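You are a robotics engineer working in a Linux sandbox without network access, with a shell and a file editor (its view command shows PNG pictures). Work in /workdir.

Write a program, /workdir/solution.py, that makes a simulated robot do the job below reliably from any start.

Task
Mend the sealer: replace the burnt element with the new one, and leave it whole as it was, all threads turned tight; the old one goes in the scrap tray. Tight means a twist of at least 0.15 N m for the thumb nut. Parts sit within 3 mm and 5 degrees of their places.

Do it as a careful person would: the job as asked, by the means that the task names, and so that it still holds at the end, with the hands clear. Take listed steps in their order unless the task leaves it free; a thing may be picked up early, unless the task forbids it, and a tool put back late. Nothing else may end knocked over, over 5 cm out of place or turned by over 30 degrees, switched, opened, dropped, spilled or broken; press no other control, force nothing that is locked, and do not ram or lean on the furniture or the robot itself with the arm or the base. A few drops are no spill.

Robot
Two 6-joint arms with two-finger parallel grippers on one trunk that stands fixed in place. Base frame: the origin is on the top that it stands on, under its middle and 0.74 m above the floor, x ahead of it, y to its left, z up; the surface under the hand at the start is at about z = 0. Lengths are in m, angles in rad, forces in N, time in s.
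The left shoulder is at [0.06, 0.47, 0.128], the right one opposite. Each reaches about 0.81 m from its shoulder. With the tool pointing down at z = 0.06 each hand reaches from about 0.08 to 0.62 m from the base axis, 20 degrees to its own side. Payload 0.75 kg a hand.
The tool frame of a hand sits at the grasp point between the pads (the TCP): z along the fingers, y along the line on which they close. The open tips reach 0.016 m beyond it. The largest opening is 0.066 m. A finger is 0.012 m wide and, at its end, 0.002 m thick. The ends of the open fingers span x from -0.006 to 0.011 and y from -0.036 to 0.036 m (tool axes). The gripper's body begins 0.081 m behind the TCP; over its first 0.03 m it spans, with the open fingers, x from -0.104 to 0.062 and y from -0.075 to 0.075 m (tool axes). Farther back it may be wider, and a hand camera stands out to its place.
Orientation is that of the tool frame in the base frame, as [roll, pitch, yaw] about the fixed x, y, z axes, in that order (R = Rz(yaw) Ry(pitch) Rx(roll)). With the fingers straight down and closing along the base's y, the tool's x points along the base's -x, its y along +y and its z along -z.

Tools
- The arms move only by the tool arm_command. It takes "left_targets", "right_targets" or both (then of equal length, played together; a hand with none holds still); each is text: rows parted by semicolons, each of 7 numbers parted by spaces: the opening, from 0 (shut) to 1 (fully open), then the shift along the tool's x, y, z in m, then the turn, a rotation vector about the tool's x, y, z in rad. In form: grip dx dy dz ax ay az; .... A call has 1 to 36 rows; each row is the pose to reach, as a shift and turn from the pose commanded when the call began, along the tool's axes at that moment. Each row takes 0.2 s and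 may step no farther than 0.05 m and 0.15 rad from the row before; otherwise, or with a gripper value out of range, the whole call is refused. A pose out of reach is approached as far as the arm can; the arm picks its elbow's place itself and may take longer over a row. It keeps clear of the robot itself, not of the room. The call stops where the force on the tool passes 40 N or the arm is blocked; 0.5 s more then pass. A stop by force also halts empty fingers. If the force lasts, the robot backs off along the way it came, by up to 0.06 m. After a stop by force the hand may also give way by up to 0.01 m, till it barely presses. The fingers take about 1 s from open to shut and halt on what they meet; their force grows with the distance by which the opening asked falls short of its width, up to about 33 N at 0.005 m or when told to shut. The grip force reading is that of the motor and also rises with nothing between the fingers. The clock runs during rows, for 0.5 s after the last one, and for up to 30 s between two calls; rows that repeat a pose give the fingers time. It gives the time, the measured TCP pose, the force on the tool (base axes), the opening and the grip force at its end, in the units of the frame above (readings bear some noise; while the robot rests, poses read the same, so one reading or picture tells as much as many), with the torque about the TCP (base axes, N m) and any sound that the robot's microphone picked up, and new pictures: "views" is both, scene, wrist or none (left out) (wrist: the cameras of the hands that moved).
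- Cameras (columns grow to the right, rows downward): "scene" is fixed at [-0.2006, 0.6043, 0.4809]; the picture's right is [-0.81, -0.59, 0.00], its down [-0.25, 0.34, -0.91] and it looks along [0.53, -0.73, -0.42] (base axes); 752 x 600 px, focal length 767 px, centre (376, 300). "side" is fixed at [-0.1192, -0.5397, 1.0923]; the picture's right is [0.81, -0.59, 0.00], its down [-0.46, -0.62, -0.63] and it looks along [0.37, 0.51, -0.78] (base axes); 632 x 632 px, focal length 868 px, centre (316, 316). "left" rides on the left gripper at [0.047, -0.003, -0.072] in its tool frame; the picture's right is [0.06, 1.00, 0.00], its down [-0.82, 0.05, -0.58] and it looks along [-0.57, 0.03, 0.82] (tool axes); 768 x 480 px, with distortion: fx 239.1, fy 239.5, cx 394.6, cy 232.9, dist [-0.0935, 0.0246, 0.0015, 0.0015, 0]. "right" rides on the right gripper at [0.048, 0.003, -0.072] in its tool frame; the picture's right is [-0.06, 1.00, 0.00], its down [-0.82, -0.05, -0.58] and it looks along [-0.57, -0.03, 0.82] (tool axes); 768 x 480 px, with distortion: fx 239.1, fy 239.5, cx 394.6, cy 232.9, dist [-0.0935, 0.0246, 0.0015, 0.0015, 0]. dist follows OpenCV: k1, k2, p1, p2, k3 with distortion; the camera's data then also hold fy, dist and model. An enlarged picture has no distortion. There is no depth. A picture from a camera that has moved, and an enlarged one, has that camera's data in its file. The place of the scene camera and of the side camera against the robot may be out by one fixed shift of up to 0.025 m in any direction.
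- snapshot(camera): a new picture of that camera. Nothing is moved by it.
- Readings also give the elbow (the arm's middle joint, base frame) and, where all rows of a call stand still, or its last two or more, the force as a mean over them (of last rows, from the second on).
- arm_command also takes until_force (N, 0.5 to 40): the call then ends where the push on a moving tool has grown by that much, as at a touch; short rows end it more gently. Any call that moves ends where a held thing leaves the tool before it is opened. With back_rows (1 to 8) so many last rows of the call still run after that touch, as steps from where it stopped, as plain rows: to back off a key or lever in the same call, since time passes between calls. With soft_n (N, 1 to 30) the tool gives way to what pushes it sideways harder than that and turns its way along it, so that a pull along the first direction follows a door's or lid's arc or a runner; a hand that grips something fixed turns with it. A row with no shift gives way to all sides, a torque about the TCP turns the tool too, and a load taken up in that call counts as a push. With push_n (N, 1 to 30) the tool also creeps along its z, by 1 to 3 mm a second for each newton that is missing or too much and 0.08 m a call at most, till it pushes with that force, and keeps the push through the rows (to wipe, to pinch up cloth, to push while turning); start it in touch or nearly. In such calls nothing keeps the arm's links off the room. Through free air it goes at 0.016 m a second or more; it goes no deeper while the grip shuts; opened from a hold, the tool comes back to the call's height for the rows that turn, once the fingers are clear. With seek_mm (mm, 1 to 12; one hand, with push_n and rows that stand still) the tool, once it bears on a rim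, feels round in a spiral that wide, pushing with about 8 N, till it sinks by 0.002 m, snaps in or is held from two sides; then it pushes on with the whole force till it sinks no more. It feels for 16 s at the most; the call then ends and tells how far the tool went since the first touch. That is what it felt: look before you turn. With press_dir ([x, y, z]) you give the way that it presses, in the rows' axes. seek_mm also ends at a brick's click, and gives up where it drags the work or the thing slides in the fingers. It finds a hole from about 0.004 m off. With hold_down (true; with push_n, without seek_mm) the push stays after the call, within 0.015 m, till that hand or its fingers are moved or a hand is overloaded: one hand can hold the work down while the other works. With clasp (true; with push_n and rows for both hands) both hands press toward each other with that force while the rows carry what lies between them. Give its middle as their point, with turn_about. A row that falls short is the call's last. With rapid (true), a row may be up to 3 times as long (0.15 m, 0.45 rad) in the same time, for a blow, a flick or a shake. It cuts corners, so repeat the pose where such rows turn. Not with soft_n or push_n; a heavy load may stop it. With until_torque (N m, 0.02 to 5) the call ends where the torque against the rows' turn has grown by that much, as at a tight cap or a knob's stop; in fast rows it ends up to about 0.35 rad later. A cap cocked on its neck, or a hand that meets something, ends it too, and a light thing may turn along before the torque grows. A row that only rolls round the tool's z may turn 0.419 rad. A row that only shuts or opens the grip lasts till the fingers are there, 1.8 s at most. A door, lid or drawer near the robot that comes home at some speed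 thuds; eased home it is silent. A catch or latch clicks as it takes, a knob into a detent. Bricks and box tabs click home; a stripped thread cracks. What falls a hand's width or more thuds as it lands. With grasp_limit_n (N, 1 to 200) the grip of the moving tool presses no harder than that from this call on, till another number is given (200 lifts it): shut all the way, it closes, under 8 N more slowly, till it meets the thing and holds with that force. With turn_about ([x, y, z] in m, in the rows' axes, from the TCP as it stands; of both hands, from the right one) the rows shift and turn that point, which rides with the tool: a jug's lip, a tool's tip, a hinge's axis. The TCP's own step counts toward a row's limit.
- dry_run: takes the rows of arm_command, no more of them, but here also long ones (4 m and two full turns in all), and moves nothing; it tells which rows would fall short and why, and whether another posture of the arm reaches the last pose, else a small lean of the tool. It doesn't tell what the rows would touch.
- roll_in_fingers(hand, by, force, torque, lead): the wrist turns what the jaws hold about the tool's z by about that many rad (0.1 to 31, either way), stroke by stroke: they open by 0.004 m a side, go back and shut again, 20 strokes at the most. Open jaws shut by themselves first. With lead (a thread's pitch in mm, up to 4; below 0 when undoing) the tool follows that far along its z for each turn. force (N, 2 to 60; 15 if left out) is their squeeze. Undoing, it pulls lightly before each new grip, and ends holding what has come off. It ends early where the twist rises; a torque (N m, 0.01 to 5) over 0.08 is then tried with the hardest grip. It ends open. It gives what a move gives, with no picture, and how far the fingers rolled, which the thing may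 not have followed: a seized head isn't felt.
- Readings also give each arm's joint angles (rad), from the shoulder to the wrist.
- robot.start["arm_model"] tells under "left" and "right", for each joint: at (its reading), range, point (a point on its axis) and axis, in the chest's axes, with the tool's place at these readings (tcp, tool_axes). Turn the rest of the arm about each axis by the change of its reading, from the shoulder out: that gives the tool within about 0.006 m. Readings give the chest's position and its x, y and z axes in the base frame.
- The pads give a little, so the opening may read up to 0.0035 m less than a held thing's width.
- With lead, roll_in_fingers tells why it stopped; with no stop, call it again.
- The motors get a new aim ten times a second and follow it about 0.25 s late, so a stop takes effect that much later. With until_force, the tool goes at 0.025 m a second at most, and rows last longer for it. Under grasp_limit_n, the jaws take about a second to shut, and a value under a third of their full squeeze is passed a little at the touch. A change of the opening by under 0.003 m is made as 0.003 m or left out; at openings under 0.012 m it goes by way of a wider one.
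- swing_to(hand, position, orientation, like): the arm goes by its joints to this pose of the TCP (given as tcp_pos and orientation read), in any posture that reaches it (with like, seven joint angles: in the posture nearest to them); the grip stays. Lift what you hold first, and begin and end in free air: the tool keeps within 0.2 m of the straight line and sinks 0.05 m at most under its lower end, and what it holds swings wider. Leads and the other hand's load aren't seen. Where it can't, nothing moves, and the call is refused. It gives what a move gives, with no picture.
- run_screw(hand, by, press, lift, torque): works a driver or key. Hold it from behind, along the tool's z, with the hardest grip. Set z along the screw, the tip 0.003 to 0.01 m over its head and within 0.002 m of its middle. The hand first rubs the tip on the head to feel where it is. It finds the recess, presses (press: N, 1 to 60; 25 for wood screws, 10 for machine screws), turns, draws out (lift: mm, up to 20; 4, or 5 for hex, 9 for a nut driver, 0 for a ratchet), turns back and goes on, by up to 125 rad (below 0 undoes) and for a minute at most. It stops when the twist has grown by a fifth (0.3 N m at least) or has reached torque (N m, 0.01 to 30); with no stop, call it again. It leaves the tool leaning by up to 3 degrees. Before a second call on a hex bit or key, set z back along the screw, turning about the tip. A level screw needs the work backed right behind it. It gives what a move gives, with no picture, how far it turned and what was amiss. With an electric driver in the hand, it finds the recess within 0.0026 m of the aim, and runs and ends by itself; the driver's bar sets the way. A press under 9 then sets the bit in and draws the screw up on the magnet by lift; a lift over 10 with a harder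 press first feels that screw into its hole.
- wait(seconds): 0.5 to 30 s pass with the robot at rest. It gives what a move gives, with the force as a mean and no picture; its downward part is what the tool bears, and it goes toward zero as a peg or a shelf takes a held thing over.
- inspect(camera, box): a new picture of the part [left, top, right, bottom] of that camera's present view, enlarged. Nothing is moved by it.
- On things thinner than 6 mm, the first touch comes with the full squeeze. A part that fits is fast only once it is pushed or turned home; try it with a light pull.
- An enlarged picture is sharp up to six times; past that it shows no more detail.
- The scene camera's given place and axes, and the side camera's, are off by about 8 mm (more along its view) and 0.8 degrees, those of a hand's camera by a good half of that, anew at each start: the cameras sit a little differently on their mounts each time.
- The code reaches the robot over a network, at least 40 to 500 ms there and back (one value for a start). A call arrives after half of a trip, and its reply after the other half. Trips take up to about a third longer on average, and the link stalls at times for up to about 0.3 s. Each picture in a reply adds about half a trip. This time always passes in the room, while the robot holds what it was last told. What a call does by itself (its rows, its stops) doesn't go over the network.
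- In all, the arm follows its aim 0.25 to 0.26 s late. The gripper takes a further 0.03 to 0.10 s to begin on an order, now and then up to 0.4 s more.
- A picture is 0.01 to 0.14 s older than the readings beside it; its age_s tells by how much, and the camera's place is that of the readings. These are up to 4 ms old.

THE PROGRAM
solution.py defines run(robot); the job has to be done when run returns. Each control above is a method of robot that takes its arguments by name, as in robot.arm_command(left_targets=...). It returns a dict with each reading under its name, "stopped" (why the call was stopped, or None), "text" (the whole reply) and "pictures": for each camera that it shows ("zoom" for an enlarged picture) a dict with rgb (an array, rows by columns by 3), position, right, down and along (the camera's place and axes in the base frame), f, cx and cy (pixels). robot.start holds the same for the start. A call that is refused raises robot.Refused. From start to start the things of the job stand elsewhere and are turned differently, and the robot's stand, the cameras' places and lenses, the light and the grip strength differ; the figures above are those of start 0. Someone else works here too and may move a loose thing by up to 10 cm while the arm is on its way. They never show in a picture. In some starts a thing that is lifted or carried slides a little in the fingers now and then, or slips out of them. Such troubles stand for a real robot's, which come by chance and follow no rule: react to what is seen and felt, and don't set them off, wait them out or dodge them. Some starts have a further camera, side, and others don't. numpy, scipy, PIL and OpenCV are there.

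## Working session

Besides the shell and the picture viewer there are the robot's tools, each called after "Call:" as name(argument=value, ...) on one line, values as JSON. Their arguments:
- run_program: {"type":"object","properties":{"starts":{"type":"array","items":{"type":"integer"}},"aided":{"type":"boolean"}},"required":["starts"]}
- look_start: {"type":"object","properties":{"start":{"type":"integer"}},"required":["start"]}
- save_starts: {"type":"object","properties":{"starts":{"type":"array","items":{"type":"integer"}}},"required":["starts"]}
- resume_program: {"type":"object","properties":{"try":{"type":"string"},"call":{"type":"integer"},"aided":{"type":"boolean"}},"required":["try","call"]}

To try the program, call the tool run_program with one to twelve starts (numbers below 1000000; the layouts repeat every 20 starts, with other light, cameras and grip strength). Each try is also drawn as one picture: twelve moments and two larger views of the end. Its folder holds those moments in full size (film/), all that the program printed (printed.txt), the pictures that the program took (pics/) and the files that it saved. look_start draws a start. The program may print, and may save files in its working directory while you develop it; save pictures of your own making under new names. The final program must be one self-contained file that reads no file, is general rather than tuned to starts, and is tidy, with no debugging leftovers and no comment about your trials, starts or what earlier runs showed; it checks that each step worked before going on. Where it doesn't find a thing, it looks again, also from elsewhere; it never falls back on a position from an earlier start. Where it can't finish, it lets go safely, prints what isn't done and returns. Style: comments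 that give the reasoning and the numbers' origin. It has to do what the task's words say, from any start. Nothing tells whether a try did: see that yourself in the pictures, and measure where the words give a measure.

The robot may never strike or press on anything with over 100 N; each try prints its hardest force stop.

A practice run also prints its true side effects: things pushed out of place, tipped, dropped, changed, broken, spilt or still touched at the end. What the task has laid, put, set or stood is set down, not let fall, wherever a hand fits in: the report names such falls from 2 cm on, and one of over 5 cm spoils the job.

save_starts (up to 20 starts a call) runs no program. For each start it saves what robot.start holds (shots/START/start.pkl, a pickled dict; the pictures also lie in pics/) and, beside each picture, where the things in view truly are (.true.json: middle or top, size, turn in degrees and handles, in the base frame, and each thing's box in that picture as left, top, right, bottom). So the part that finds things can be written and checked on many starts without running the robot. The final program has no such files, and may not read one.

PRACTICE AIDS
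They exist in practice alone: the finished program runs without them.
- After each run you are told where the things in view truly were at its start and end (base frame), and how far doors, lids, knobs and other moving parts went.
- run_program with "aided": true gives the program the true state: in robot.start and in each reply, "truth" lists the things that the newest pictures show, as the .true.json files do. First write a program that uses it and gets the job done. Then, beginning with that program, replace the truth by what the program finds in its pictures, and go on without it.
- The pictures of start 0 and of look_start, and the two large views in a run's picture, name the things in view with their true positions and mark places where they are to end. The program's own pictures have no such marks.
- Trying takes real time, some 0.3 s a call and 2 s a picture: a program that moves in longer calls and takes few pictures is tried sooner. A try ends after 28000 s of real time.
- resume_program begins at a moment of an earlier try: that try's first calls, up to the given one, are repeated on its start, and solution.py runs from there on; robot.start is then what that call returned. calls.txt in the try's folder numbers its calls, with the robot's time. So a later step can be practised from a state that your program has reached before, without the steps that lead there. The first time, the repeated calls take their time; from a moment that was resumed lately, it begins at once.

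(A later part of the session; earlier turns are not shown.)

```bash
cd /workdir && cat src/c_shapes.py src/d_hand.py
```

```text
# ---------------------------------------------------------------------------------------------
# The shapes, as measured in enlarged pictures. The sealer's frame lies on the table under the middle
# of the element: y runs along the element away from the hinge, the studs are toward -x. A loose
# part's frame lies in the middle of its top, with y along its length.
# ---------------------------------------------------------------------------------------------

def box(x, y, z):
    """The low and the high corner, from three ranges in mm."""
    return np.array([x, y, z], float).T * MM


BODY = box((-54, 42), (-193, 143), (4, 58))
STUDS = np.array([[-34, -70, 0], [-34, 70, 0]]) * MM
STUD_TOP, PIN_TOP = 72 * MM, 71.3 * MM
ELEMENT = box((-7, 7), (-98, 98), (-9, 0))
ELEMENT_HOLES = np.array([[0, -88, 0], [0, 88, 0]]) * MM
CHANNEL = box((-12.4, 12.4), (-102, 102), (-19, 0))
FLANGE = box((-50, -12.4), (-102, 102), (-19, -16.5))
COVER_HOLES = STUDS + FLANGE[1, 2] * Z
NUT = box((-13, 13), (-13, 13), (-18, 0))
TRAY = box((-50, 50), (-125, 125), (-25, 0))
TRAY_FLOOR = 4 * MM

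# In the tool's frame, for the finger on the +y side of shut jaws.
TIP = 16 * MM
TIP_CORNERS = np.array([[8.7, -0.3, 16], [-1.35, -0.3, 16], [8.7, 1.26, 16]]) * MM
FINGER_HULLS = [np.array(h) * MM for h in (
    [[8.7, 0, 16], [-1.4, 0, 16], [8.7, 1.6, 16], [15.6, 18, -20], [-28, 6.8, -60], [-28, 30, -60], [23, 30, -60]],
    [[16, 7, -27], [16, 30, -27], [22, 7, -60], [22, 50, -60], [20, 40, -39], [-28, 7, -60], [-28, 50, -60]])]


def finger_edges(gap):
    edges = Edges()
    for side in (-1, 1):
        mirror = np.array([1, side, 1])
        front, back, outer = TIP_CORNERS + gap / 2 * Y
        for a, b, outward in ((front, back, [0, -1, 0.3]),
                              (outer, outer + np.array([4.87, 11.43, -25]) * MM, [0.3, 1, 0.3]),
                              (back, back + np.array([-8.88, 2.49, -25]) * MM, [-0.3, -1, 0])):
            edges.line(a * mirror, b * mirror, outward * mirror, dark, 0.7 * MM)
    return edges


def sealer_edges(eye):
    """The blue body, the steel rail under the element, and the studs."""
    edges = Edges()
    edges.name = 'body'  # DEV
    edges.outline(*BODY, 5 * MM, eye, blue, foot=False)
    edges.name = 'rail'  # DEV
    edges.rectangle((-5 * MM, -98 * MM), (5 * MM, 98 * MM), 64 * MM, warm, 6 * MM)
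    for stud in STUDS:
        away = unit((stud - eye) * (X + Y))
        across = np.cross(Z, away)
        edges.name = 'stud'  # DEV
        for side in (across, -across):
            edges.line(stud + 2.9 * MM * side + 60 * MM * Z, stud + 2.9 * MM * side + 69 * MM * Z, side, warm, 1.5 * MM)
        # The tip is chamfered: from above its shoulder is the outline, from a slant its flat end.
        steep = np.linalg.norm((stud - eye)[:2]) < 0.45 * (eye[2] - STUD_TOP)
        radius, height = (2.9 * MM, STUD_TOP - 2 * MM) if steep else (2 * MM, STUD_TOP)
        outward = np.array([rot(angle * Z) @ away for angle in np.linspace(-0.8, 0.8, 6)])
        edges.name = 'stip%d' % steep  # DEV
        edges.add(stud + radius * outward + height * Z, np.cross(Z, outward), outward, warm)
    return edges


def cover_edges(eye):
    """The orange strip on the channel, and the steel flange with its two holes."""
    edges = Edges()
    edges.name = 'cstr'  # DEV
    edges.outline(CHANNEL[0] * (X + Y) - 1.6 * MM * Z, CHANNEL[1], 0.5 * MM, eye, warm)
    low, high = FLANGE
    corners = np.array([[high[0], low[1]], low[:2], [low[0], high[1]], high[:2]])
    for a, b, outward in zip(corners, corners[1:], (-Y, -X, Y)):
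        edges.name = 'cfl' + ''.join('-.+'[int(c) + 1] for c in outward)  # DEV
        edges.line([*a, high[2]], [*b, high[2]], outward, light, 4 * MM)
    edges.name = 'chole'  # DEV
    for hole in COVER_HOLES:
        edges.circle(hole, 4 * MM, dark)
    return edges.keep(~behind(edges.points, eye, CHANNEL[0] + MM, CHANNEL[1] - MM))


def element_edges(quality):
    """A bar with a darker ribbon along its top and a hole near each end."""
    edges = Edges()
    edges.name = 'etop'  # DEV
    edges.rectangle(*ELEMENT, 0, quality)
    edges.name = 'erib'  # DEV
    edges.rectangle((-1.5 * MM, -83 * MM), (1.5 * MM, 83 * MM), 0, dark, 6 * MM)
    edges.name = 'ehole'  # DEV
    for hole in ELEMENT_HOLES:
        edges.circle(hole, 2.7 * MM, dark)
    return edges


def new_element_edges(eye):
    return element_edges(light)


def burnt_element_edges(eye):
    return element_edges(warm)


def nut_edges(eye):
    """The top of a twelve-sided brass knob, and its dark bore."""
    edges = Edges()
    angles = np.arange(13) * np.pi / 6
    corners = NUT[1, 0] * np.c_[np.cos(angles), np.sin(angles), 0 * angles]
    for a, b in zip(corners, corners[1:]):
        edges.name = 'top%d' % ((eye - a) @ (a + b) > 0)  # DEV
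        edges.line(a, b, unit(a + b), warm, 1.1 * MM)
    edges.name = 'bore'  # DEV
    edges.circle((0, 0, 0), 3.3 * MM, dark, 24)
    return edges


def tray_edges(eye):
    edges = Edges()
    edges.name = 'tray'  # DEV
    edges.outline(*TRAY, 3 * MM, eye, dark, 6 * MM, foot=False)
    return edges

# ---------------------------------------------------------------------------------------------
# An arm: its kinematics, what its readings are worth, and how to bring it somewhere exactly
# ---------------------------------------------------------------------------------------------

JOINTS = [0, 1, 3, 4, 5, 6]  # of the seven listed, the third does not move
SHOULDER, ELBOW, ROLL = 1, 2, 5
FULL_GAP = 66 * MM


class Chain:
    """An arm's kinematics in the base frame, from robot.start['arm_model']."""

    def __init__(self, start, side):
        model, chest = start['arm_model'][side], np.array(start['chest position'])
        self.zero = np.array(model['at'])[JOINTS]
        self.points = np.array(model['point'])[JOINTS] + chest
        self.axes = unit(np.array(model['axis'])[JOINTS])
        self.range = np.array(model['range'])[JOINTS]
        self.tool = pose(np.array(model['tcp']) + chest, squared_up(model['tool_axes']))

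    def solve(self, q):
        """The tool's pose, and a point and the direction of each joint's axis."""
        t, points, axes = np.eye(4), [], []
        for point, axis, turn in zip(self.points, self.axes, rot(self.axes * (q - self.zero)[:, None])):
            points.append(apply(t, point))
            axes.append(t[:3, :3] @ axis)
            t = t @ pose(point - turn @ point, turn)
        return t @ self.tool, np.array(points), np.array(axes)

    def forward(self, q):
        return self.solve(q)[0]

    def jacobian(self, q, about=(0, 0, 0)):
        tool, points, axes = self.solve(q)
        return np.r_[np.cross(axes, apply(tool, about) - points).T, axes.T]

    def inverse(self, goal, q):
        """The joint angles near q that give the pose, or None."""
        for _ in range(40):
            error = twist(self.forward(q), goal)
            if abs(error).max() < 1e-6:
                return q
            jacobian = self.jacobian(q)
            step = np.linalg.solve(jacobian.T @ jacobian + 1e-6 * np.eye(6), jacobian.T @ error)
            q = q + step * min(1, 0.4 / abs(step).max())
        return None

    def weight(self, q):
        """About what torque (N m) the arm's weight puts on each joint: 8 N at each link's middle."""
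        tool, points, axes = self.solve(q)
        links = {1: points[1] + points[2], 2: points[2] + points[4], 4: points[4] + tool[:3, 3]}
        return np.array([sum(axes[j] @ np.cross(ends / 2 - points[j], -8 * Z)
                             for k, ends in links.items() if k >= j) for j in range(6)])


class Hand:
    """One arm with its gripper and camera. Poses given to it and by it are true poses in the sealer's frame.

    The readings are off by up to a centimetre and some degrees. A Kalman filter learns why from every
    sight of the sealer; its state is the joints' offsets (6), their sag under weight (6), the error in the
    sealer's place (6), and the error in the camera's seat about the fingertips (6)."""

    # How far a joint is left from its command when it last moved up, and when it last moved down (rad).
    LAG = np.array([[-3, -8, -7, -8, -4, -3], [4, 26, 6, 1, 5, 5]]) * 1e-3
    SCATTER = np.array([1.5, 3, 2.5, 2, 2, 2.5]) * 1e-3

    def __init__(self, robot, side, sealer):
        self.robot, self.side = robot, side
        self.facing = 90 * DEG if side == 'right' else -90 * DEG  # the yaw with the camera toward its shoulder
        self.chain = Chain(robot.start, side)
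        self.take(robot.start)
        self.commanded, self.opening = self.read, 1.0
        self.mount = inv(self.read) @ View(robot.start['pictures'][side]).camera
        self.from_base = inv(sealer)
        self.lag = self.LAG.copy()
        self.state = np.zeros(24)
        self.doubt = np.diag(np.r_[[0.035] * 6, 0, 0.004, 0.006, 0.01, 0.01, 0,
                                   0.02, 0.02, 0.002, 0.004, 0.004, 0.03, [0.0003] * 3, [0.01] * 3] ** 2)
        self.seen_at = self.q

    # -- what the arm knows of itself --

    def take(self, reply):
        self.reply = reply
        self.read = pose(reply[self.side + '_tcp_pos'],
                         Rotation.from_euler('xyz', reply[self.side + '_orientation']).as_matrix())
        coarse = np.array(reply[self.side + '_joint angles'])[JOINTS]
        fine = self.chain.inverse(self.read, coarse)
        self.q = coarse if fine is None else fine
        self.gap = reply[self.side + '_finger_gap']
        self.force = np.array(reply[self.side + '_wrist_force'])
        self.twist = -self.read[:3, 2] @ reply[self.side + '_ft_torque']

    def tool_at(self, q, state=None):
        state = self.state if state is None else state
        bent = q + state[:6] + state[6:12] * self.chain.weight(q)
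        return small(state[12:18]) @ self.from_base @ self.chain.forward(bent)

    def seat(self, state=None):
        state = self.state if state is None else state
        return pose(TIP * Z) @ small(state[18:]) @ pose(-TIP * Z) @ self.mount

    @property
    def tool(self):
        return self.tool_at(self.q)

    @property
    def place(self):
        return self.tool[:3, 3]

    def joints_for(self, goal):
        """The joint readings at which the tool truly has this pose, or None if it is out of reach."""
        wanted = inv(small(self.state[12:18]) @ self.from_base) @ goal
        # Start from the usual posture, turned toward the goal, so that the elbow stays up.
        seed = self.chain.zero.copy()
        tool, points, axes = self.chain.solve(seed)
        old, new = tool[:3, 3] - points[0], wanted[:3, 3] - points[0]
        seed[0] += axes[0, 2] * (np.arctan2(new[1], new[0]) - np.arctan2(old[1], old[0]))
        seed[ROLL] += axes[ROLL] @ twist(self.chain.forward(seed), wanted)[3:]
        bent = self.chain.inverse(wanted, seed)
        if bent is None:
            return None
        q = bent - self.state[:6]
        q = q - self.state[6:12] * self.chain.weight(q - self.state[6:12] * self.chain.weight(q))
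        q[ROLL] = (q[ROLL] + np.pi) % (2 * np.pi) - np.pi
        return q if (q > self.chain.range[:, 0]).all() and (q < self.chain.range[:, 1]).all() else None

    def must_reach(self, goal):
        q = self.joints_for(goal)
        if q is None:
            raise Setback(f'the {self.side} hand cannot reach where it has to go')
        return q

    def ease(self, goal):
        """How far the elbow is still bent at a pose (rad); 0 if it is out of reach."""
        q = self.joints_for(goal)
        return 0 if q is None else q[ELBOW]

    def within_reach(self, goal):
        """The pose, drawn toward the shoulder as far as it takes to keep the elbow bent."""
        for _ in range(15):
            if self.ease(goal) > 0.45:
                break
            goal = pose(5 * MM * unit((apply(self.from_base, self.chain.points[0]) - goal[:3, 3]) * (X + Y))) @ goal
        return goal

    # -- looking --

    def view(self, around=None, width=200):
        """A picture from the hand's camera: the whole, or `width` pixels of it round a point, enlarged."""
        if around is None:
            reply = self.reply if self.side in self.reply.get('pictures', {}) else self.robot.snapshot(camera=self.side)
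            picture = reply['pictures'][self.side]
            self.reply = {}
        else:
            whole = View(self.robot.start['pictures'][self.side])
            whole.camera = self.tool @ self.seat()
            half = np.array([width, width * whole.height / whole.width]) / 2
            middle = np.clip(whole.pixels(np.array(around)), half, np.array([whole.width, whole.height]) - half)
            box = [int(v) for v in np.r_[middle - half, middle + half]]
            picture = self.robot.inspect(camera=self.side, box=box)['pictures']['zoom']
        view = View(picture)
        view.close, view.camera = True, self.tool @ self.seat()
        blocked = np.zeros(view.blocked.shape, np.uint8)
        for hull, side in itertools.product(FINGER_HULLS, (-1, 1)):
            corners = view.project(apply(inv(self.seat()), (hull + self.gap / 2 * Y) * [1, side, 1]))
            cv2.fillConvexPoly(blocked, cv2.convexHull(corners.astype(np.int32)), 1)
        rim = int(view.focal[0] / 239 * 2 + 1) * 2 + 1
        view.blocked = cv2.dilate(blocked, np.ones((rim, rim), np.uint8)) > 0
        view.picture = picture  # DEV
        return view

    def find_fingers(self):
        """Find where the camera sits against the fingertips: it differs by millimetres at each start."""
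        view = self.view(apply(self.tool, [0, 0, 0.005]), 280)
        view.blocked[:] = False
        fit = Fit([view], lambda eye: finger_edges(self.gap), self.tool, spread_of(6 * MM, 0.005), 22)
        note('fingers', self.side, ps(inv(self.tool) @ fit.pose), '%.2f' % fit.share)  # DEV
        if fit.share > 0.85:
            self.mount = inv(fit.pose) @ view.camera
        return fit.share > 0.85

    def learn(self, view, shape):
        """Find the sealer in a view just taken, and learn from it where the hand truly is."""
        def camera(state):
            return self.tool_at(self.q, state) @ self.seat(state)

        # What the state leaves out grows with the way that the arm has come since its last look.
        drift = 0.001 + 0.004 * min(1, np.linalg.norm(self.q - self.seen_at))
        self.doubt[:6, :6] += np.diag(np.array([0.5, 0.5, 0.7, 1, 1, 1]) * drift) ** 2
        view.camera = camera(self.state)
        slope = np.stack([six(view.camera @ inv(camera(self.state + 1e-5 * e))) / 1e-5 for e in np.eye(24)], 1)
        spread = slope @ self.doubt @ slope.T
        reach = np.clip(3 * np.sqrt(np.trace(spread[:3, :3])) * 239 / view.camera[2, 3], 6, 30)
        fit = Fit([view], shape, np.eye(4), spread, reach)
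        old = self.place  # DEV
        good = fit.share > 0.6 and fit.count > 25
        if good:
            gain = self.doubt @ slope.T @ np.linalg.inv(spread)
            self.state = self.state + gain @ six(fit.pose)
            self.doubt = self.doubt - gain @ (spread - fit.spread) @ gain.T
            view.camera, self.seen_at = camera(self.state), self.q
        self.note = 'share %.2f n %d reach %.0f moved %s' % (fit.share, fit.count, reach, mm(self.place - old))  # DEV
        self.fit = fit  # DEV
        return good

    def rebase(self, sealer):
        """Take note that the sealer has been found at this pose, and not where it was thought to be."""
        self.from_base = inv(sealer) @ small(self.state[12:18]) @ self.from_base
        self.state[12:18] = 0
        self.jolted(8 * MM)

    def jolted(self, shift=1.5 * MM):
        """The sealer is light: any touch may have moved it by about so much."""
        self.doubt[12:18, 12:18] += spread_of([shift, shift, 0], [0, 0, shift / 0.15])

    # -- moving --

    def send(self, poses, opening=None):
        """Play commanded poses (as the robot reads them): a row each, or more where a step is too long."""
        self.opening = self.opening if opening is None else min(1.0, opening / FULL_GAP)
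        steps = []
        for a, b in zip([self.commanded] + poses, poses):
            step = six(inv(a) @ b)
            only_rolls = abs(step[[0, 1, 3, 4]]).max() < 1e-4
            count = 1 + int(max(np.linalg.norm(step[:3]) / 0.045, np.linalg.norm(step[3:]) / (0.4 if only_rolls else 0.14)))
            steps += [a @ small(step * (k + 1) / count) for k in range(count)]
        while steps:
            rows, steps = [np.round(six(inv(self.commanded) @ p), 6) for p in steps[:36]], steps[36:]
            text = '; '.join(' '.join(f'{v:.6f}' for v in (self.opening, *row)) for row in rows)
            reply = self.robot.arm_command(**{self.side + '_targets': text})
            self.take(reply)
            self.commanded = self.commanded @ small(rows[-1])
            if reply['stopped']:
                note('STOP', reply['stopped'])  # DEV
                self.commanded = self.read
                raise Setback(f'the {self.side} hand was {reply["stopped"]}')

    def follow(self, route, opening=None):
        """Pass through joint angles. Each joint's command runs ahead by its friction on the side to which it
        is going; a joint that has no way to go is commanded to the middle of its friction, and stays."""
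        way, poses = np.zeros(6), []
        for a, b in zip([self.q] + route, route):
            way = np.clip(way + (b - a) / 0.004, -1, 1)
            command = b - self.lag.mean(0) + way * (self.lag[1] - self.lag[0]) / 2
            poses.append(self.chain.forward(command))
        self.send(poses + poses[-1:], opening)
        MOVES.append((self.side, route[-1], way, command, self.q, len(route), route[-1] - route[max(0, len(route) - 3)], True))  # DEV

    def move(self, *goals, step=25 * MM, opening=None):
        """Go in straight lines through true poses; the wrist turns as the joints do."""
        route = [self.q]
        for goal in goals:
            a, b = route[-1], self.must_reach(goal)
            first, last = self.chain.forward(a)[:3, 3], self.chain.forward(b)[:3, 3]
            turn = max(np.linalg.norm((self.chain.jacobian(q) @ (b - a))[3:]) for q in (a, b))
            count = 1 + int(max(np.linalg.norm(last - first) / step, turn / 0.12))
            for u in np.arange(1, count + 1) / count:
                near = a + (b - a) * u
                q = self.chain.inverse(pose(first + (last - first) * u, self.chain.forward(near)[:3, :3]), near)
                route.append(near if q is None else q)
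            route.append(b)  # a row of rest, or the trailing arm would cut the corner
        self.follow(route[1:-1], opening)

    def sunk(self, q, depth):
        """The joint angles after the shoulder alone has lowered the tool. It swings nearly straight down."""
        return q - np.eye(6)[SHOULDER] * depth / self.chain.jacobian(q)[2, SHOULDER]

    def over(self, goal, height):
        """The joint angles from which the shoulder alone lowers the tool by this height to a pose."""
        return self.sunk(self.must_reach(goal), -height)

    def sink(self, depth, step=2 * MM):
        """Lower or raise the tool while all joints but the shoulder stay stuck, and so keep its aim."""
        count = 1 + int(abs(depth) / step)
        self.follow([self.sunk(self.q, depth * (k + 1) / count) for k in range(count)])

    def grip(self, gap):
        """Set the fingers to a gap while the joints rest in the middle of their friction."""
        self.follow([self.q], gap)

    def settle(self, wanted, tolerance, about=(0, 0, 0), tries=4):
        """Bring the joints to angles, within a tolerance for the shift and turn of the point `about`.

        A joint sticks until its command is several milliradians off and then jumps, so it cannot take a small step.
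        The joints that help most back off and come in again, while the others stay stuck where they are."""
        for _ in range(tries):
            q = self.q
            slope = np.kron(np.eye(2), self.from_base[:3, :3]) @ self.chain.jacobian(q, about) / np.array(tolerance)[:, None]
            error = slope @ (wanted - q)
            if np.linalg.norm(error) < 1:
                return True
            options = []
            for moving in itertools.product((False, True), repeat=6):
                if any(moving):
                    moving, change = np.array(moving), np.zeros(6)
                    change[moving] = np.linalg.lstsq(slope[:, moving], error, rcond=None)[0]
                    cost = np.sum((error - slope @ change) ** 2) + np.sum((slope * self.SCATTER * moving) ** 2)
                    options.append((cost, moving, change))
            _, moving, change = min(options, key=lambda option: option[0])
            way = np.where(change < 0, -1, 1) * moving
            run_up = np.maximum(0, 0.008 - abs(change)) * (abs(change) < 0.005)
            lag = np.where(way > 0, self.lag[0], self.lag[1])
            rest = q - self.lag.mean(0)
            away = np.where(moving & (run_up > 0), q - way * run_up - np.where(way > 0, self.lag[1], self.lag[0]), rest)
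            there = np.where(moving, q + change - lag, rest)
            between = np.where(moving, there - way * 0.004, rest)
            self.send([self.chain.forward(command) for command in (away, away, between, there, there)])
            SETTLES.append((self.side, q, change, way, run_up, there, self.q, self.lag.copy()))  # DEV
            for joint in np.flatnonzero(moving):
                side = int(way[joint] < 0)
                self.lag[side, joint] += 0.5 * np.clip(self.q[joint] - there[joint] - self.lag[side, joint], -0.006, 0.006)
            detail('  settle %.1f' % np.linalg.norm(error), mm(change), 'miss', mm(self.q - q - change), '-> %.1f' % np.linalg.norm(slope @ (wanted - self.q)))  # DEV
        return np.linalg.norm(slope @ (wanted - self.q)) < 1

    def roll(self, angle, bearing=0.0, advance=0.0, step=0.35):
        """Turn the wrist alone to a joint angle. With bearing 1 the shoulder is about to slide down, with -1 up;
        the command advances along the fingers during the turn."""
        command = self.q - self.lag.mean(0)
        command[SHOULDER] += bearing * (self.lag[1, SHOULDER] - self.lag[0, SHOULDER]) / 2
        first, turn = self.chain.forward(command), angle - command[ROLL]
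        count = 1 + int(abs(turn) / step)
        self.send([first @ flat(advance * u * Z, turn * u) for u in np.r_[np.arange(count + 1) / count, 1]])
```

```bash
cd /workdir && cat src/e_job.py x6.py show.sh mont.py last.py
```

```text
# ---------------------------------------------------------------------------------------------
# The things
# ---------------------------------------------------------------------------------------------

class Part:
    """A thing that lies somewhere in the sealer's frame, or rides in a hand."""

    symmetry = np.pi

    def __init__(self, name, shape, boxes, place=None):
        self.name, self.shape, self.boxes = name, shape, boxes
        self.hand, self.held, self.lying = None, None, place
        self.seated = False

    @property
    def pose(self):
        return self.lying if self.hand is None else self.hand.tool @ self.held

    @pose.setter
    def pose(self, placed):
        if self.hand is None:
            self.lying = placed
        else:
            self.held = inv(self.hand.tool) @ placed

    @property
    def place(self):
        return self.pose[:3, 3]

    @property
    def height(self):
        return -self.boxes[0][0, 2]

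    def taken_by(self, hand):
        placed = self.pose
        self.hand, self.seated = hand, False
        self.pose = placed

    def guesses(self, placed):
        """Where a fit should begin. Long edges say nothing of a slide along them, so several are tried."""
        return [placed @ pose(slide * MM * Y) for slide in (0, -4, 4, -9, 9)]

    def grasp(self, hand):
        """The fingers close across the part, off its middle, so that the camera looks down its nearer hole."""
        return self.pose @ downward([0, -np.sign(hand.facing) * self.offset, TIP - self.bite], hand.facing)

    def tool_for(self, placed):
        """The tool's pose that brings the held part to a pose."""
        return placed @ inv(self.held)


class Element(Part):
    # 6 mm of its 9 mm height keep the fingertips off what it lies on.
    width, opening, bite, offset = 14 * MM, 30 * MM, 6 * MM, 40 * MM
    seat = flat([0, 0, 73 * MM])
    entry = drop = PIN_TOP - 64 * MM
    loose = spread_of([1 * MM, 5 * MM, 2 * MM], np.array([3, 0.5, 1]) * DEG)
    tolerance = [0.7 * MM, 0.7 * MM, 2 * MM, 1.2 * DEG, 2 * DEG, 0.45 * DEG]


class Cover(Part):
    width, opening, bite, offset = 25 * MM, 40 * MM, 9 * MM, 20 * MM
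    seat = flat([0, 0, 77 * MM])
    entry = drop = STUD_TOP - 58 * MM
    symmetry = 2 * np.pi
    loose = spread_of([1 * MM, 5 * MM, 2 * MM], np.array([3, 2, 1]) * DEG)
    tolerance = [0.8 * MM, 0.8 * MM, 2 * MM, 1.2 * DEG, 1.5 * DEG, 0.6 * DEG]


class Nut(Part):
    width, bite = 25 * MM, 8 * MM
    entry, drop = STUD_TOP - 61 * MM, 4.5 * MM
    symmetry = np.pi / 6
    loose = spread_of([2 * MM, 1 * MM, 2 * MM], np.array([1.5, 1.5, 12]) * DEG)
    tolerance = [0.6 * MM, 0.6 * MM, 2 * MM, 1.5 * DEG, 1.5 * DEG, 20 * DEG]

    def __init__(self, name, stud):
        self.seat = flat(stud + 79 * MM * Z)
        super().__init__(name, nut_edges, [NUT * [0.95, 0.95, 1]], self.seat)

    @property
    def opening(self):
        """On its stud, a finger opened any wider would not pass between it and the cover's channel."""
        return 31 * MM if np.linalg.norm(self.place - self.seat[:3, 3]) < 15 * MM else 42 * MM

    def guesses(self, placed):
        return [placed @ flat([0, 0, 0], turn * DEG) for turn in (0, 10, -10)]

    def grasp(self, hand):
        """On two of its flats."""
        yaw = hand.facing + wrapped(yaw_of(self.pose) + self.symmetry / 2, self.symmetry)
        return downward(self.place + (TIP - self.bite) * Z, yaw)

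    def tool_for(self, placed):
        turn = self.hand.facing + np.pi - yaw_of(placed @ inv(self.held))
        return placed @ flat([0, 0, 0], turn) @ inv(self.held)


# ---------------------------------------------------------------------------------------------
# The job
# ---------------------------------------------------------------------------------------------

LYING = spread_of([5 * MM, 5 * MM, 1.5 * MM], np.array([0.5, 0.5, 5]) * DEG)
ROUGHLY = [1.2 * MM, 1.2 * MM, 1.8 * MM, 2 * DEG, 2 * DEG, 2 * DEG]
TRAVEL = 135 * MM  # height of the grasp point at which fingers and load clear the nuts by 2 cm
STROKE = 2.75      # the wrist rolls from -3.05 to 3.05 rad; the rest is kept for finding the nut's flats


class Job:
    def __init__(self, robot):
        self.robot = robot
        self.sealer = Part('sealer', sealer_edges, [BODY], np.eye(4))
        self.tray = Part('scrap tray', tray_edges, [TRAY])
        self.cover = Cover('cover', cover_edges, [CHANNEL, FLANGE], Cover.seat)
        self.burnt = Element('burnt element', burnt_element_edges, [ELEMENT], Element.seat)
        self.fresh = Element('new element', new_element_edges, [ELEMENT])
        self.nuts = [Nut('thumb nut at the hinge', STUDS[0]), Nut('thumb nut at the front', STUDS[1])]
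        self.parts = [self.sealer, self.cover, self.burnt, self.fresh, *self.nuts]
        for part in (self.cover, self.burnt, *self.nuts):
            part.seated = True

    # -- seeing --

    def hidden(self, points, eye, itself=None):
        """Which points other things hide from the eye."""
        hidden = np.zeros(len(points), bool)
        for part in self.parts:
            if part is not itself and part.pose is not None:
                to_part = inv(part.pose)
                for low, high in part.boxes:
                    hidden |= behind(apply(to_part, points), apply(to_part, eye), low - MM * (X + Y), high + MM * (X + Y))
        return hidden

    def in_sight(self, part, placed):
        """The part's shape, at about this pose, less the edges that are hidden."""
        def shape(eye):
            edges = part.shape(eye)
            return edges.keep(~self.hidden(apply(placed, edges.points), apply(placed, eye), part))
        return shape

    def landmarks(self, eye):
        """What a hand steers by: the sealer, and the cover while that sits on it."""
        edges = self.in_sight(self.sealer, np.eye(4))(eye)
        if self.cover.seated:
            placed = self.cover.pose
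            edges.include(self.in_sight(self.cover, placed)(apply(inv(placed), eye)), placed)
        return edges

    def look(self, hand):
        view = hand.view()
        view.steady = hand.learn(view, self.landmarks)
        note('look', len(LOG), hand.side[0], hand.note, tl(hand.tool), 'gap %.1f' % (hand.gap * 1e3))  # DEV
        shown('look', view, hand, hand.fit)  # DEV
        return view

    def best_fit(self, part, views, places, spread, reach=8):
        fits = [Fit(views, self.in_sight(part, placed), placed, spread, reach, guess)
                for placed in places for guess in part.guesses(placed)]
        return max(fits, key=lambda fit: fit.count * fit.share)

    def measure(self, part, view, spread=None):
        """See exactly where a part is that is about where it should be."""
        spread = spread if spread is not None else LYING if part.hand is None else part.loose
        fit = self.best_fit(part, [view], [part.pose], spread)
        good = fit.share > 0.7 and fit.count > 25
        note('  measure' if good else '  MISS', part.name, '%.2f %d' % (fit.share, fit.count), ps(fit.pose), 'moved', ps(inv(part.pose) @ fit.pose), truth_of(self.robot, part))  # DEV
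        shown(part.name, view, None, fit)  # DEV
        if good:
            part.pose = fit.pose
        return good

    def check(self, hand, part):
        if not self.measure(part, self.look(hand)):
            raise Setback(f'the {part.name} is not where it was')

    def find_sealer(self, views, expected, radius):
        """The sealer's level pose in the frame of the views' cameras, or None."""
        top = Edges()
        top.rectangle(*BODY, 0, blue)
        fits = [Fit([view], self.landmarks, raised(placed, -50 * MM), spread_of([0.02, 0.02, 0.01], [0.015, 0.015, 0.1]), 16)
                for view in views
                for placed in search(view, top, raised(expected, 50 * MM), radius, 40 * DEG, 7 * MM)]
        best = max(fits, key=lambda fit: fit.count * fit.share)
        note('sealer', '%.2f %d' % (best.share, best.count), ps(best.pose))  # DEV
        return flat(best.pose[:3, 3] * (X + Y), yaw_of(best.pose)) if best.share > 0.7 and best.count > 100 else None

    def vantages(self, hand):
        """Places to look from that keep clear of the sealer's raised arm, each with the spot that it sees best."""
        y = -0.04 if hand.side == 'right' else 0.1
        places = [((-0.01, y), downward([-0.02, y, 0.185])),
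                  ((-0.13, y), downward([-0.125, y, 0.175])),
                  ((0.14, y), downward([0.03, y, 0.15], 0, 30 * DEG))]
        if hand.side == 'left':
            places += [((0, 0.22), downward([0.02, 0.22, 0.18], -90 * DEG)),
                       ((0, 0.33), downward([0.02, 0.33, 0.18], -90 * DEG))]
        return [(np.array(spot), hand.within_reach(goal)) for spot, goal in places]

    def survey(self, hand):
        """Bring a hand over the sealer and find out where it is."""
        for _, goal in self.vantages(hand):
            self.travel(hand, goal, FULL_GAP)
            found = self.find_sealer([hand.view()], np.eye(4), 0.12)
            if found is not None:
                hand.rebase(found)
                view = self.look(hand)
                if view.steady:
                    return view
        raise Setback('the sealer cannot be seen')

    def find(self, hand, part, expected, levels, radius=0.12):
        """Look for a part around a pose, from one place after another. Its top is at one of the levels."""
        places = sorted(self.vantages(hand), key=lambda place: np.linalg.norm(place[0] - expected[:2, 3]))
        for _, goal in places:
            self.travel(hand, goal, FULL_GAP if hand.opening > 0 else None)
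            view = self.look(hand)
            eye = view.camera[:3, 3]
            swing = 0 if isinstance(part, Nut) else min(part.symmetry / 2, 60 * DEG)
            blur = 5 * MM if part is self.tray else 2.5 * MM
            found = [placed for level in levels
                     for placed in search(view, part.shape(Z), raised(expected, level - expected[2, 3]), radius, swing, blur,
                                          lambda points: self.hidden(points, eye, part))]
            fit = self.best_fit(part, [view], found, LYING, 5)
            note('  find', part.name, '%.2f %d' % (fit.share, fit.count), ps(fit.pose), truth_of(self.robot, part))  # DEV
            shown(part.name, view, None, fit)  # DEV
            if fit.share > 0.7 and fit.count > 0.5 * len(part.shape(Z).points):
                part.pose = fit.pose
                return
        raise Setback(f'the {part.name} cannot be found')

    # -- handling --

    def travel(self, hand, goal, opening=None):
        """Up, across and down to a pose."""
        height = max(TRAVEL, min(hand.place[2], goal[2, 3]))
        way = [raised(t, height - t[2, 3]) for t in (hand.tool, goal) if t[2, 3] < height - 5 * MM] + [goal]
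        hand.move(*[hand.within_reach(t) for t in way], opening=opening)

    def park(self, hand):
        self.travel(hand, downward([-0.14, -0.16, 0.19], 90 * DEG) if hand.side == 'right' else downward([-0.1, 0.32, 0.22]))

    def use(self, hand):
        """One hand works at a time, and the other waits out of its way."""
        if hand is not self.working:
            self.park(self.working)
            self.working = hand
            self.survey(hand)
        return hand

    def let_go(self, hand, part):
        hand.grip(part.opening)
        part.taken_by(None)
        hand.jolted()
        hand.sink(-part.bite - 8 * MM, 4 * MM)

    def close_on(self, hand, part):
        """Bring the open fingers round a part, looking at it all the way, and shut them."""
        self.travel(hand, raised(part.grasp(hand), 45 * MM), part.opening)
        self.check(hand, part)
        hover = part.bite + 8 * MM
        hand.move(hand.tool_at(hand.over(part.grasp(hand), hover)), step=10 * MM)
        self.check(hand, part)
        hand.settle(hand.over(part.grasp(hand), hover), ROUGHLY)
        hand.sink(hand.place[2] - part.grasp(hand)[2, 3], 3 * MM)
        self.check(hand, part)
        hand.settle(hand.must_reach(part.grasp(hand)), ROUGHLY, tries=3)
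        note('  grasp off by', ps(inv(part.grasp(hand)) @ hand.tool))  # DEV
        hand.grip(0)
        hand.jolted()
        note('  gap', mm(hand.gap))  # DEV
        if abs(hand.gap - part.width) > 4 * MM:
            raise Setback(f'the fingers missed the {part.name}')

    def lift(self, hand, part):
        height = part.entry + 3 * MM if part.seated else 5 * MM
        part.taken_by(hand)
        hand.sink(-height)
        hand.move(raised(hand.tool, 15 * MM), step=8 * MM)
        self.check(hand, part)

    def set_down(self, hand, part, spot):
        self.travel(hand, raised(part.tool_for(spot), 30 * MM))
        self.check(hand, part)
        hand.move(hand.tool_at(hand.over(part.tool_for(spot), 9 * MM)), step=7 * MM)
        hand.sink(part.place[2] - spot[2, 3] + 2 * MM)
        note('  set down', ps(inv(spot) @ part.pose), hand.force)  # DEV
        self.let_go(hand, part)
        self.check(hand, part)

    def mount(self, hand, part):
        """Lower a held part over its pins or studs."""
        entry = raised(part.seat, part.entry)
        self.travel(hand, raised(part.tool_for(entry), 20 * MM))
        self.check(hand, part)
        hand.move(hand.tool_at(hand.over(part.tool_for(entry), 6 * MM)), step=5 * MM)
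        for attempt in range(4):
            for _ in range(4):
                self.check(hand, part)
                before = hand.q
                hand.settle(hand.over(part.tool_for(entry), 5 * MM), part.tolerance, part.held[:3, 3])
                if hand.q is before:
                    break
            gap = part.place[2] - entry[2, 3]
            note('  aim', ps(inv(entry) @ hand.tool_at(hand.sunk(hand.q, gap)) @ part.held), 'hover', mm(gap))  # DEV
            hand.sink(gap + part.drop + 2 * MM, 1.5 * MM)
            hand.jolted()
            self.check(hand, part)
            left = part.place[2] - (entry[2, 3] - part.drop)
            note('  mounted' if left < 2.5 * MM else '  NOT MOUNTED', mm(left), hand.force)  # DEV
            if left < 2.5 * MM:
                return
            hand.sink(left - part.drop - 5 * MM)
        raise Setback(f'the {part.name} does not go on')

    # -- turning nuts --

    def see_nut(self, hand, nut):
        if not self.measure(nut, hand.view(nut.place, 140), spread_of([1.5 * MM, 1.5 * MM, 2 * MM], [0.01, 0.01, 0.2])):
            raise Setback(f'the {nut.name} is not where it was')

    def regrip(self, hand, nut, angle):
        """Open, roll the wrist back to about a joint angle, see where the nut has got to, and take it by its flats."""
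        hand.grip(nut.opening)
        hand.roll(angle)
        self.see_nut(hand, nut)
        wanted = hand.must_reach(nut.grasp(hand))
        wanted[ROLL] = angle + wrapped(wanted[ROLL] - angle, nut.symmetry)
        hand.roll(wanted[ROLL])
        hand.settle(wanted, ROUGHLY, tries=3)
        hand.grip(0)
        note('  nut in tool', mm(apply(inv(hand.tool), nut.place)), 'gap', mm(hand.gap))  # DEV

    def unscrew(self, hand, nut):
        heights = [nut.place[2]]
        for _ in range(16):
            hand.roll(-STROKE, -0.5)
            self.regrip(hand, nut, STROKE)
            heights.append(nut.place[2])
            if len(heights) > 3 and heights[-1] - heights[0] > 3 * MM and heights[-1] - heights[-3] < 0.7 * MM:
                break
        note('heights', mm(heights))  # DEV
        nut.taken_by(hand)
        hand.roll(1.0, -1, -12 * MM, 0.14)
        self.lift(hand, nut)

    def screw_down(self, hand, nut):
        nut.taken_by(None)
        twists = []
        for _ in range(14):
            if nut.place[2] > nut.seat[2, 3] + 2 * MM:
                hand.roll(STROKE, 1, 1 * MM)
                twists.append(hand.twist)
            else:
                while hand.q[ROLL] < STROKE:
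                    rise = hand.twist - np.median(twists)
                    hand.roll(hand.q[ROLL] + (0.1 if rise > 0.06 else 0.25), 0.5)
                    twists.append(hand.twist)
                    if hand.twist - np.median(twists) > 0.25:
                        note('twists', np.round(twists, 2))  # DEV
                        self.let_go(hand, nut)
                        self.check(hand, nut)
                        nut.seated = True
                        return
            self.regrip(hand, nut, -STROKE)
        raise Setback(f'the {nut.name} does not get tight')

    # -- the steps --

    def begin(self):
        found = self.find_sealer([View(picture) for picture in self.robot.start['pictures'].values()], flat([0.3, 0, 0]), 0.2)
        if found is None:
            raise Setback('the sealer cannot be seen')
        self.left, self.right = Hand(self.robot, 'left', found), Hand(self.robot, 'right', found)
        for hand in (self.left, self.right):
            hand.move(downward([-0.14, 0.25 if hand is self.left else -0.05, 0.2]))
            hand.find_fingers()
        self.working = self.left
        self.use(self.right)
        self.check(self.right, self.cover)

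    def fetch(self, hand, part, levels):
        self.find(hand, part, part.pose, levels)
        self.close_on(hand, part)
        self.lift(hand, part)

    def take_nut_off(self, k):
        hand, nut = self.use(self.right), self.nuts[k]
        self.close_on(hand, nut)
        self.unscrew(hand, nut)
        self.set_down(hand, nut, flat([(-0.118, -0.168)[k], -0.14, nut.height]))

    def take_cover_off(self):
        hand = self.use(self.right)
        self.close_on(hand, self.cover)
        self.lift(hand, self.cover)
        self.set_down(hand, self.cover, flat([-0.11, 0, self.cover.height]))

    def scrap_element(self):
        hand = self.use(self.left)
        self.find(hand, self.tray, flat([0.03, 0.24, 0.025], 90 * DEG), [0.025])
        self.close_on(hand, self.burnt)
        self.lift(hand, self.burnt)
        spot = raised(self.tray.pose, TRAY_FLOOR + self.burnt.height - self.tray.place[2])
        self.travel(hand, raised(self.burnt.tool_for(spot), 0.11))
        self.check(hand, self.tray)
        self.set_down(hand, self.burnt, flat([*self.tray.place[:2], TRAY_FLOOR + self.burnt.height], yaw_of(self.tray.pose)))

    def fit_element(self):
        self.find(self.use(self.right), self.fresh, flat([0.13, -0.03, 0.025]), [0.025])
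        hand = self.use(max((self.right, self.left), key=lambda hand: hand.ease(raised(self.fresh.grasp(hand), 0.05))))
        self.close_on(hand, self.fresh)
        self.lift(hand, self.fresh)
        self.travel(hand, downward([hand.place[0], max(hand.place[1], -0.05), TRAVEL], hand.facing))
        self.mount(hand, self.fresh)
        self.let_go(hand, self.fresh)
        self.check(hand, self.fresh)

    def put_cover_on(self):
        hand = self.use(self.right)
        self.fetch(hand, self.cover, [self.cover.height])
        self.mount(hand, self.cover)
        self.let_go(hand, self.cover)
        self.check(hand, self.cover)
        self.cover.seated = True

    def put_nut_on(self, k):
        hand, nut = self.use(self.right), self.nuts[k]
        self.fetch(hand, nut, [nut.height])
        self.mount(hand, nut)
        self.screw_down(hand, nut)

    def finish(self):
        self.park(self.working)

STEPS=[('begin',()),('take_nut_off',(0,)),('take_nut_off',(1,)),('take_cover_off',()),('scrap_element',()),('fit_element',()),('put_cover_on',()),('put_nut_on',(1,)),('put_nut_on',(0,)),('finish',())]
FROM=None
def run(robot):
    k=0
    if FROM: robot,(job,k)=load(FROM,robot)
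    else: robot=Counted(robot); job=Job(robot)
    try:
        for i in range(k,len(STEPS)):
            note('=====',STEPS[i],'pic',len(LOG)); getattr(job,STEPS[i][0])(*STEPS[i][1]); save(str(i+1),robot,[job,i+1])
        print('DONE')
    except Setback as e:
        print('SETBACK',STEPS[i],e); note('SETBACK',e)
        for c in robot.start['pictures']: keep(c,robot.snapshot(camera=c)['pictures'][c],{})
    finally: dump()
#!/bin/sh
# show.sh run from-pattern to-pattern
f=$(ls -d runs/$1|head -1)/notes.txt
awk "/$2/{p=1} p{print} p&&/$3/{exit}" $f | sed 's/thumb nut at the /nut_/; s/  measure /  m /; s/share //; s/ element/_el/; s/-0\.0/0/g; s/0\.0\b/0/g' | cut -c1-${4:-175}
import sys,pickle,cv2,numpy as np,glob
def mont(ims,out,cols=3,w=660):
    ims=[cv2.resize(i,(w,int(w*i.shape[0]/i.shape[1])),interpolation=cv2.INTER_AREA) for i in ims]
    h=max(i.shape[0] for i in ims)
    ims=[np.vstack([i,np.zeros((h-i.shape[0],w,3),np.uint8)]) for i in ims]
    while len(ims)%cols: ims.append(np.zeros_like(ims[0]))
    cv2.imwrite(out,np.vstack([np.hstack(ims[i:i+cols]) for i in range(0,len(ims),cols)]))
if __name__=='__main__':
    run=sorted(glob.glob('runs/*'))[-1] if sys.argv[1]=='-' else sys.argv[1]
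    L=pickle.load(open(run+'/log.pkl','rb'))
    sel=sys.argv[3:] 
    ims=[]
    for i,(n,p,d) in enumerate(L):
        if p is None or sel and n not in sel and str(i) not in sel: continue
        im=p['rgb'][:,:,::-1].copy(); [cv2.circle(im,tuple(((x+.5)*8-4).astype(int)),10,(0,255,0) if o else (0,0,255),-1,cv2.LINE_AA,3) for P,I in d.get('dots',[]) for x,o in zip(P,I)]; cv2.putText(im,'%d %s'%(i,n),(5,25),0,0.8,(0,255,255),2); ims.append(im)
    mont(ims,'my/m.png',int(sys.argv[2]),min(768,1600//int(sys.argv[2])))
import sys,pickle,os
run=sys.argv[1]; L=pickle.load(open('runs/%s/log.pkl'%run,'rb'))
n=len([e for e in L if 'dots' in e[2]]); k=int(sys.argv[2])
os.system('python mont.py runs/%s %s %s'%(run,sys.argv[3] if len(sys.argv)>3 else 2,' '.join(str(i) for i in range(n-k,n))))
```

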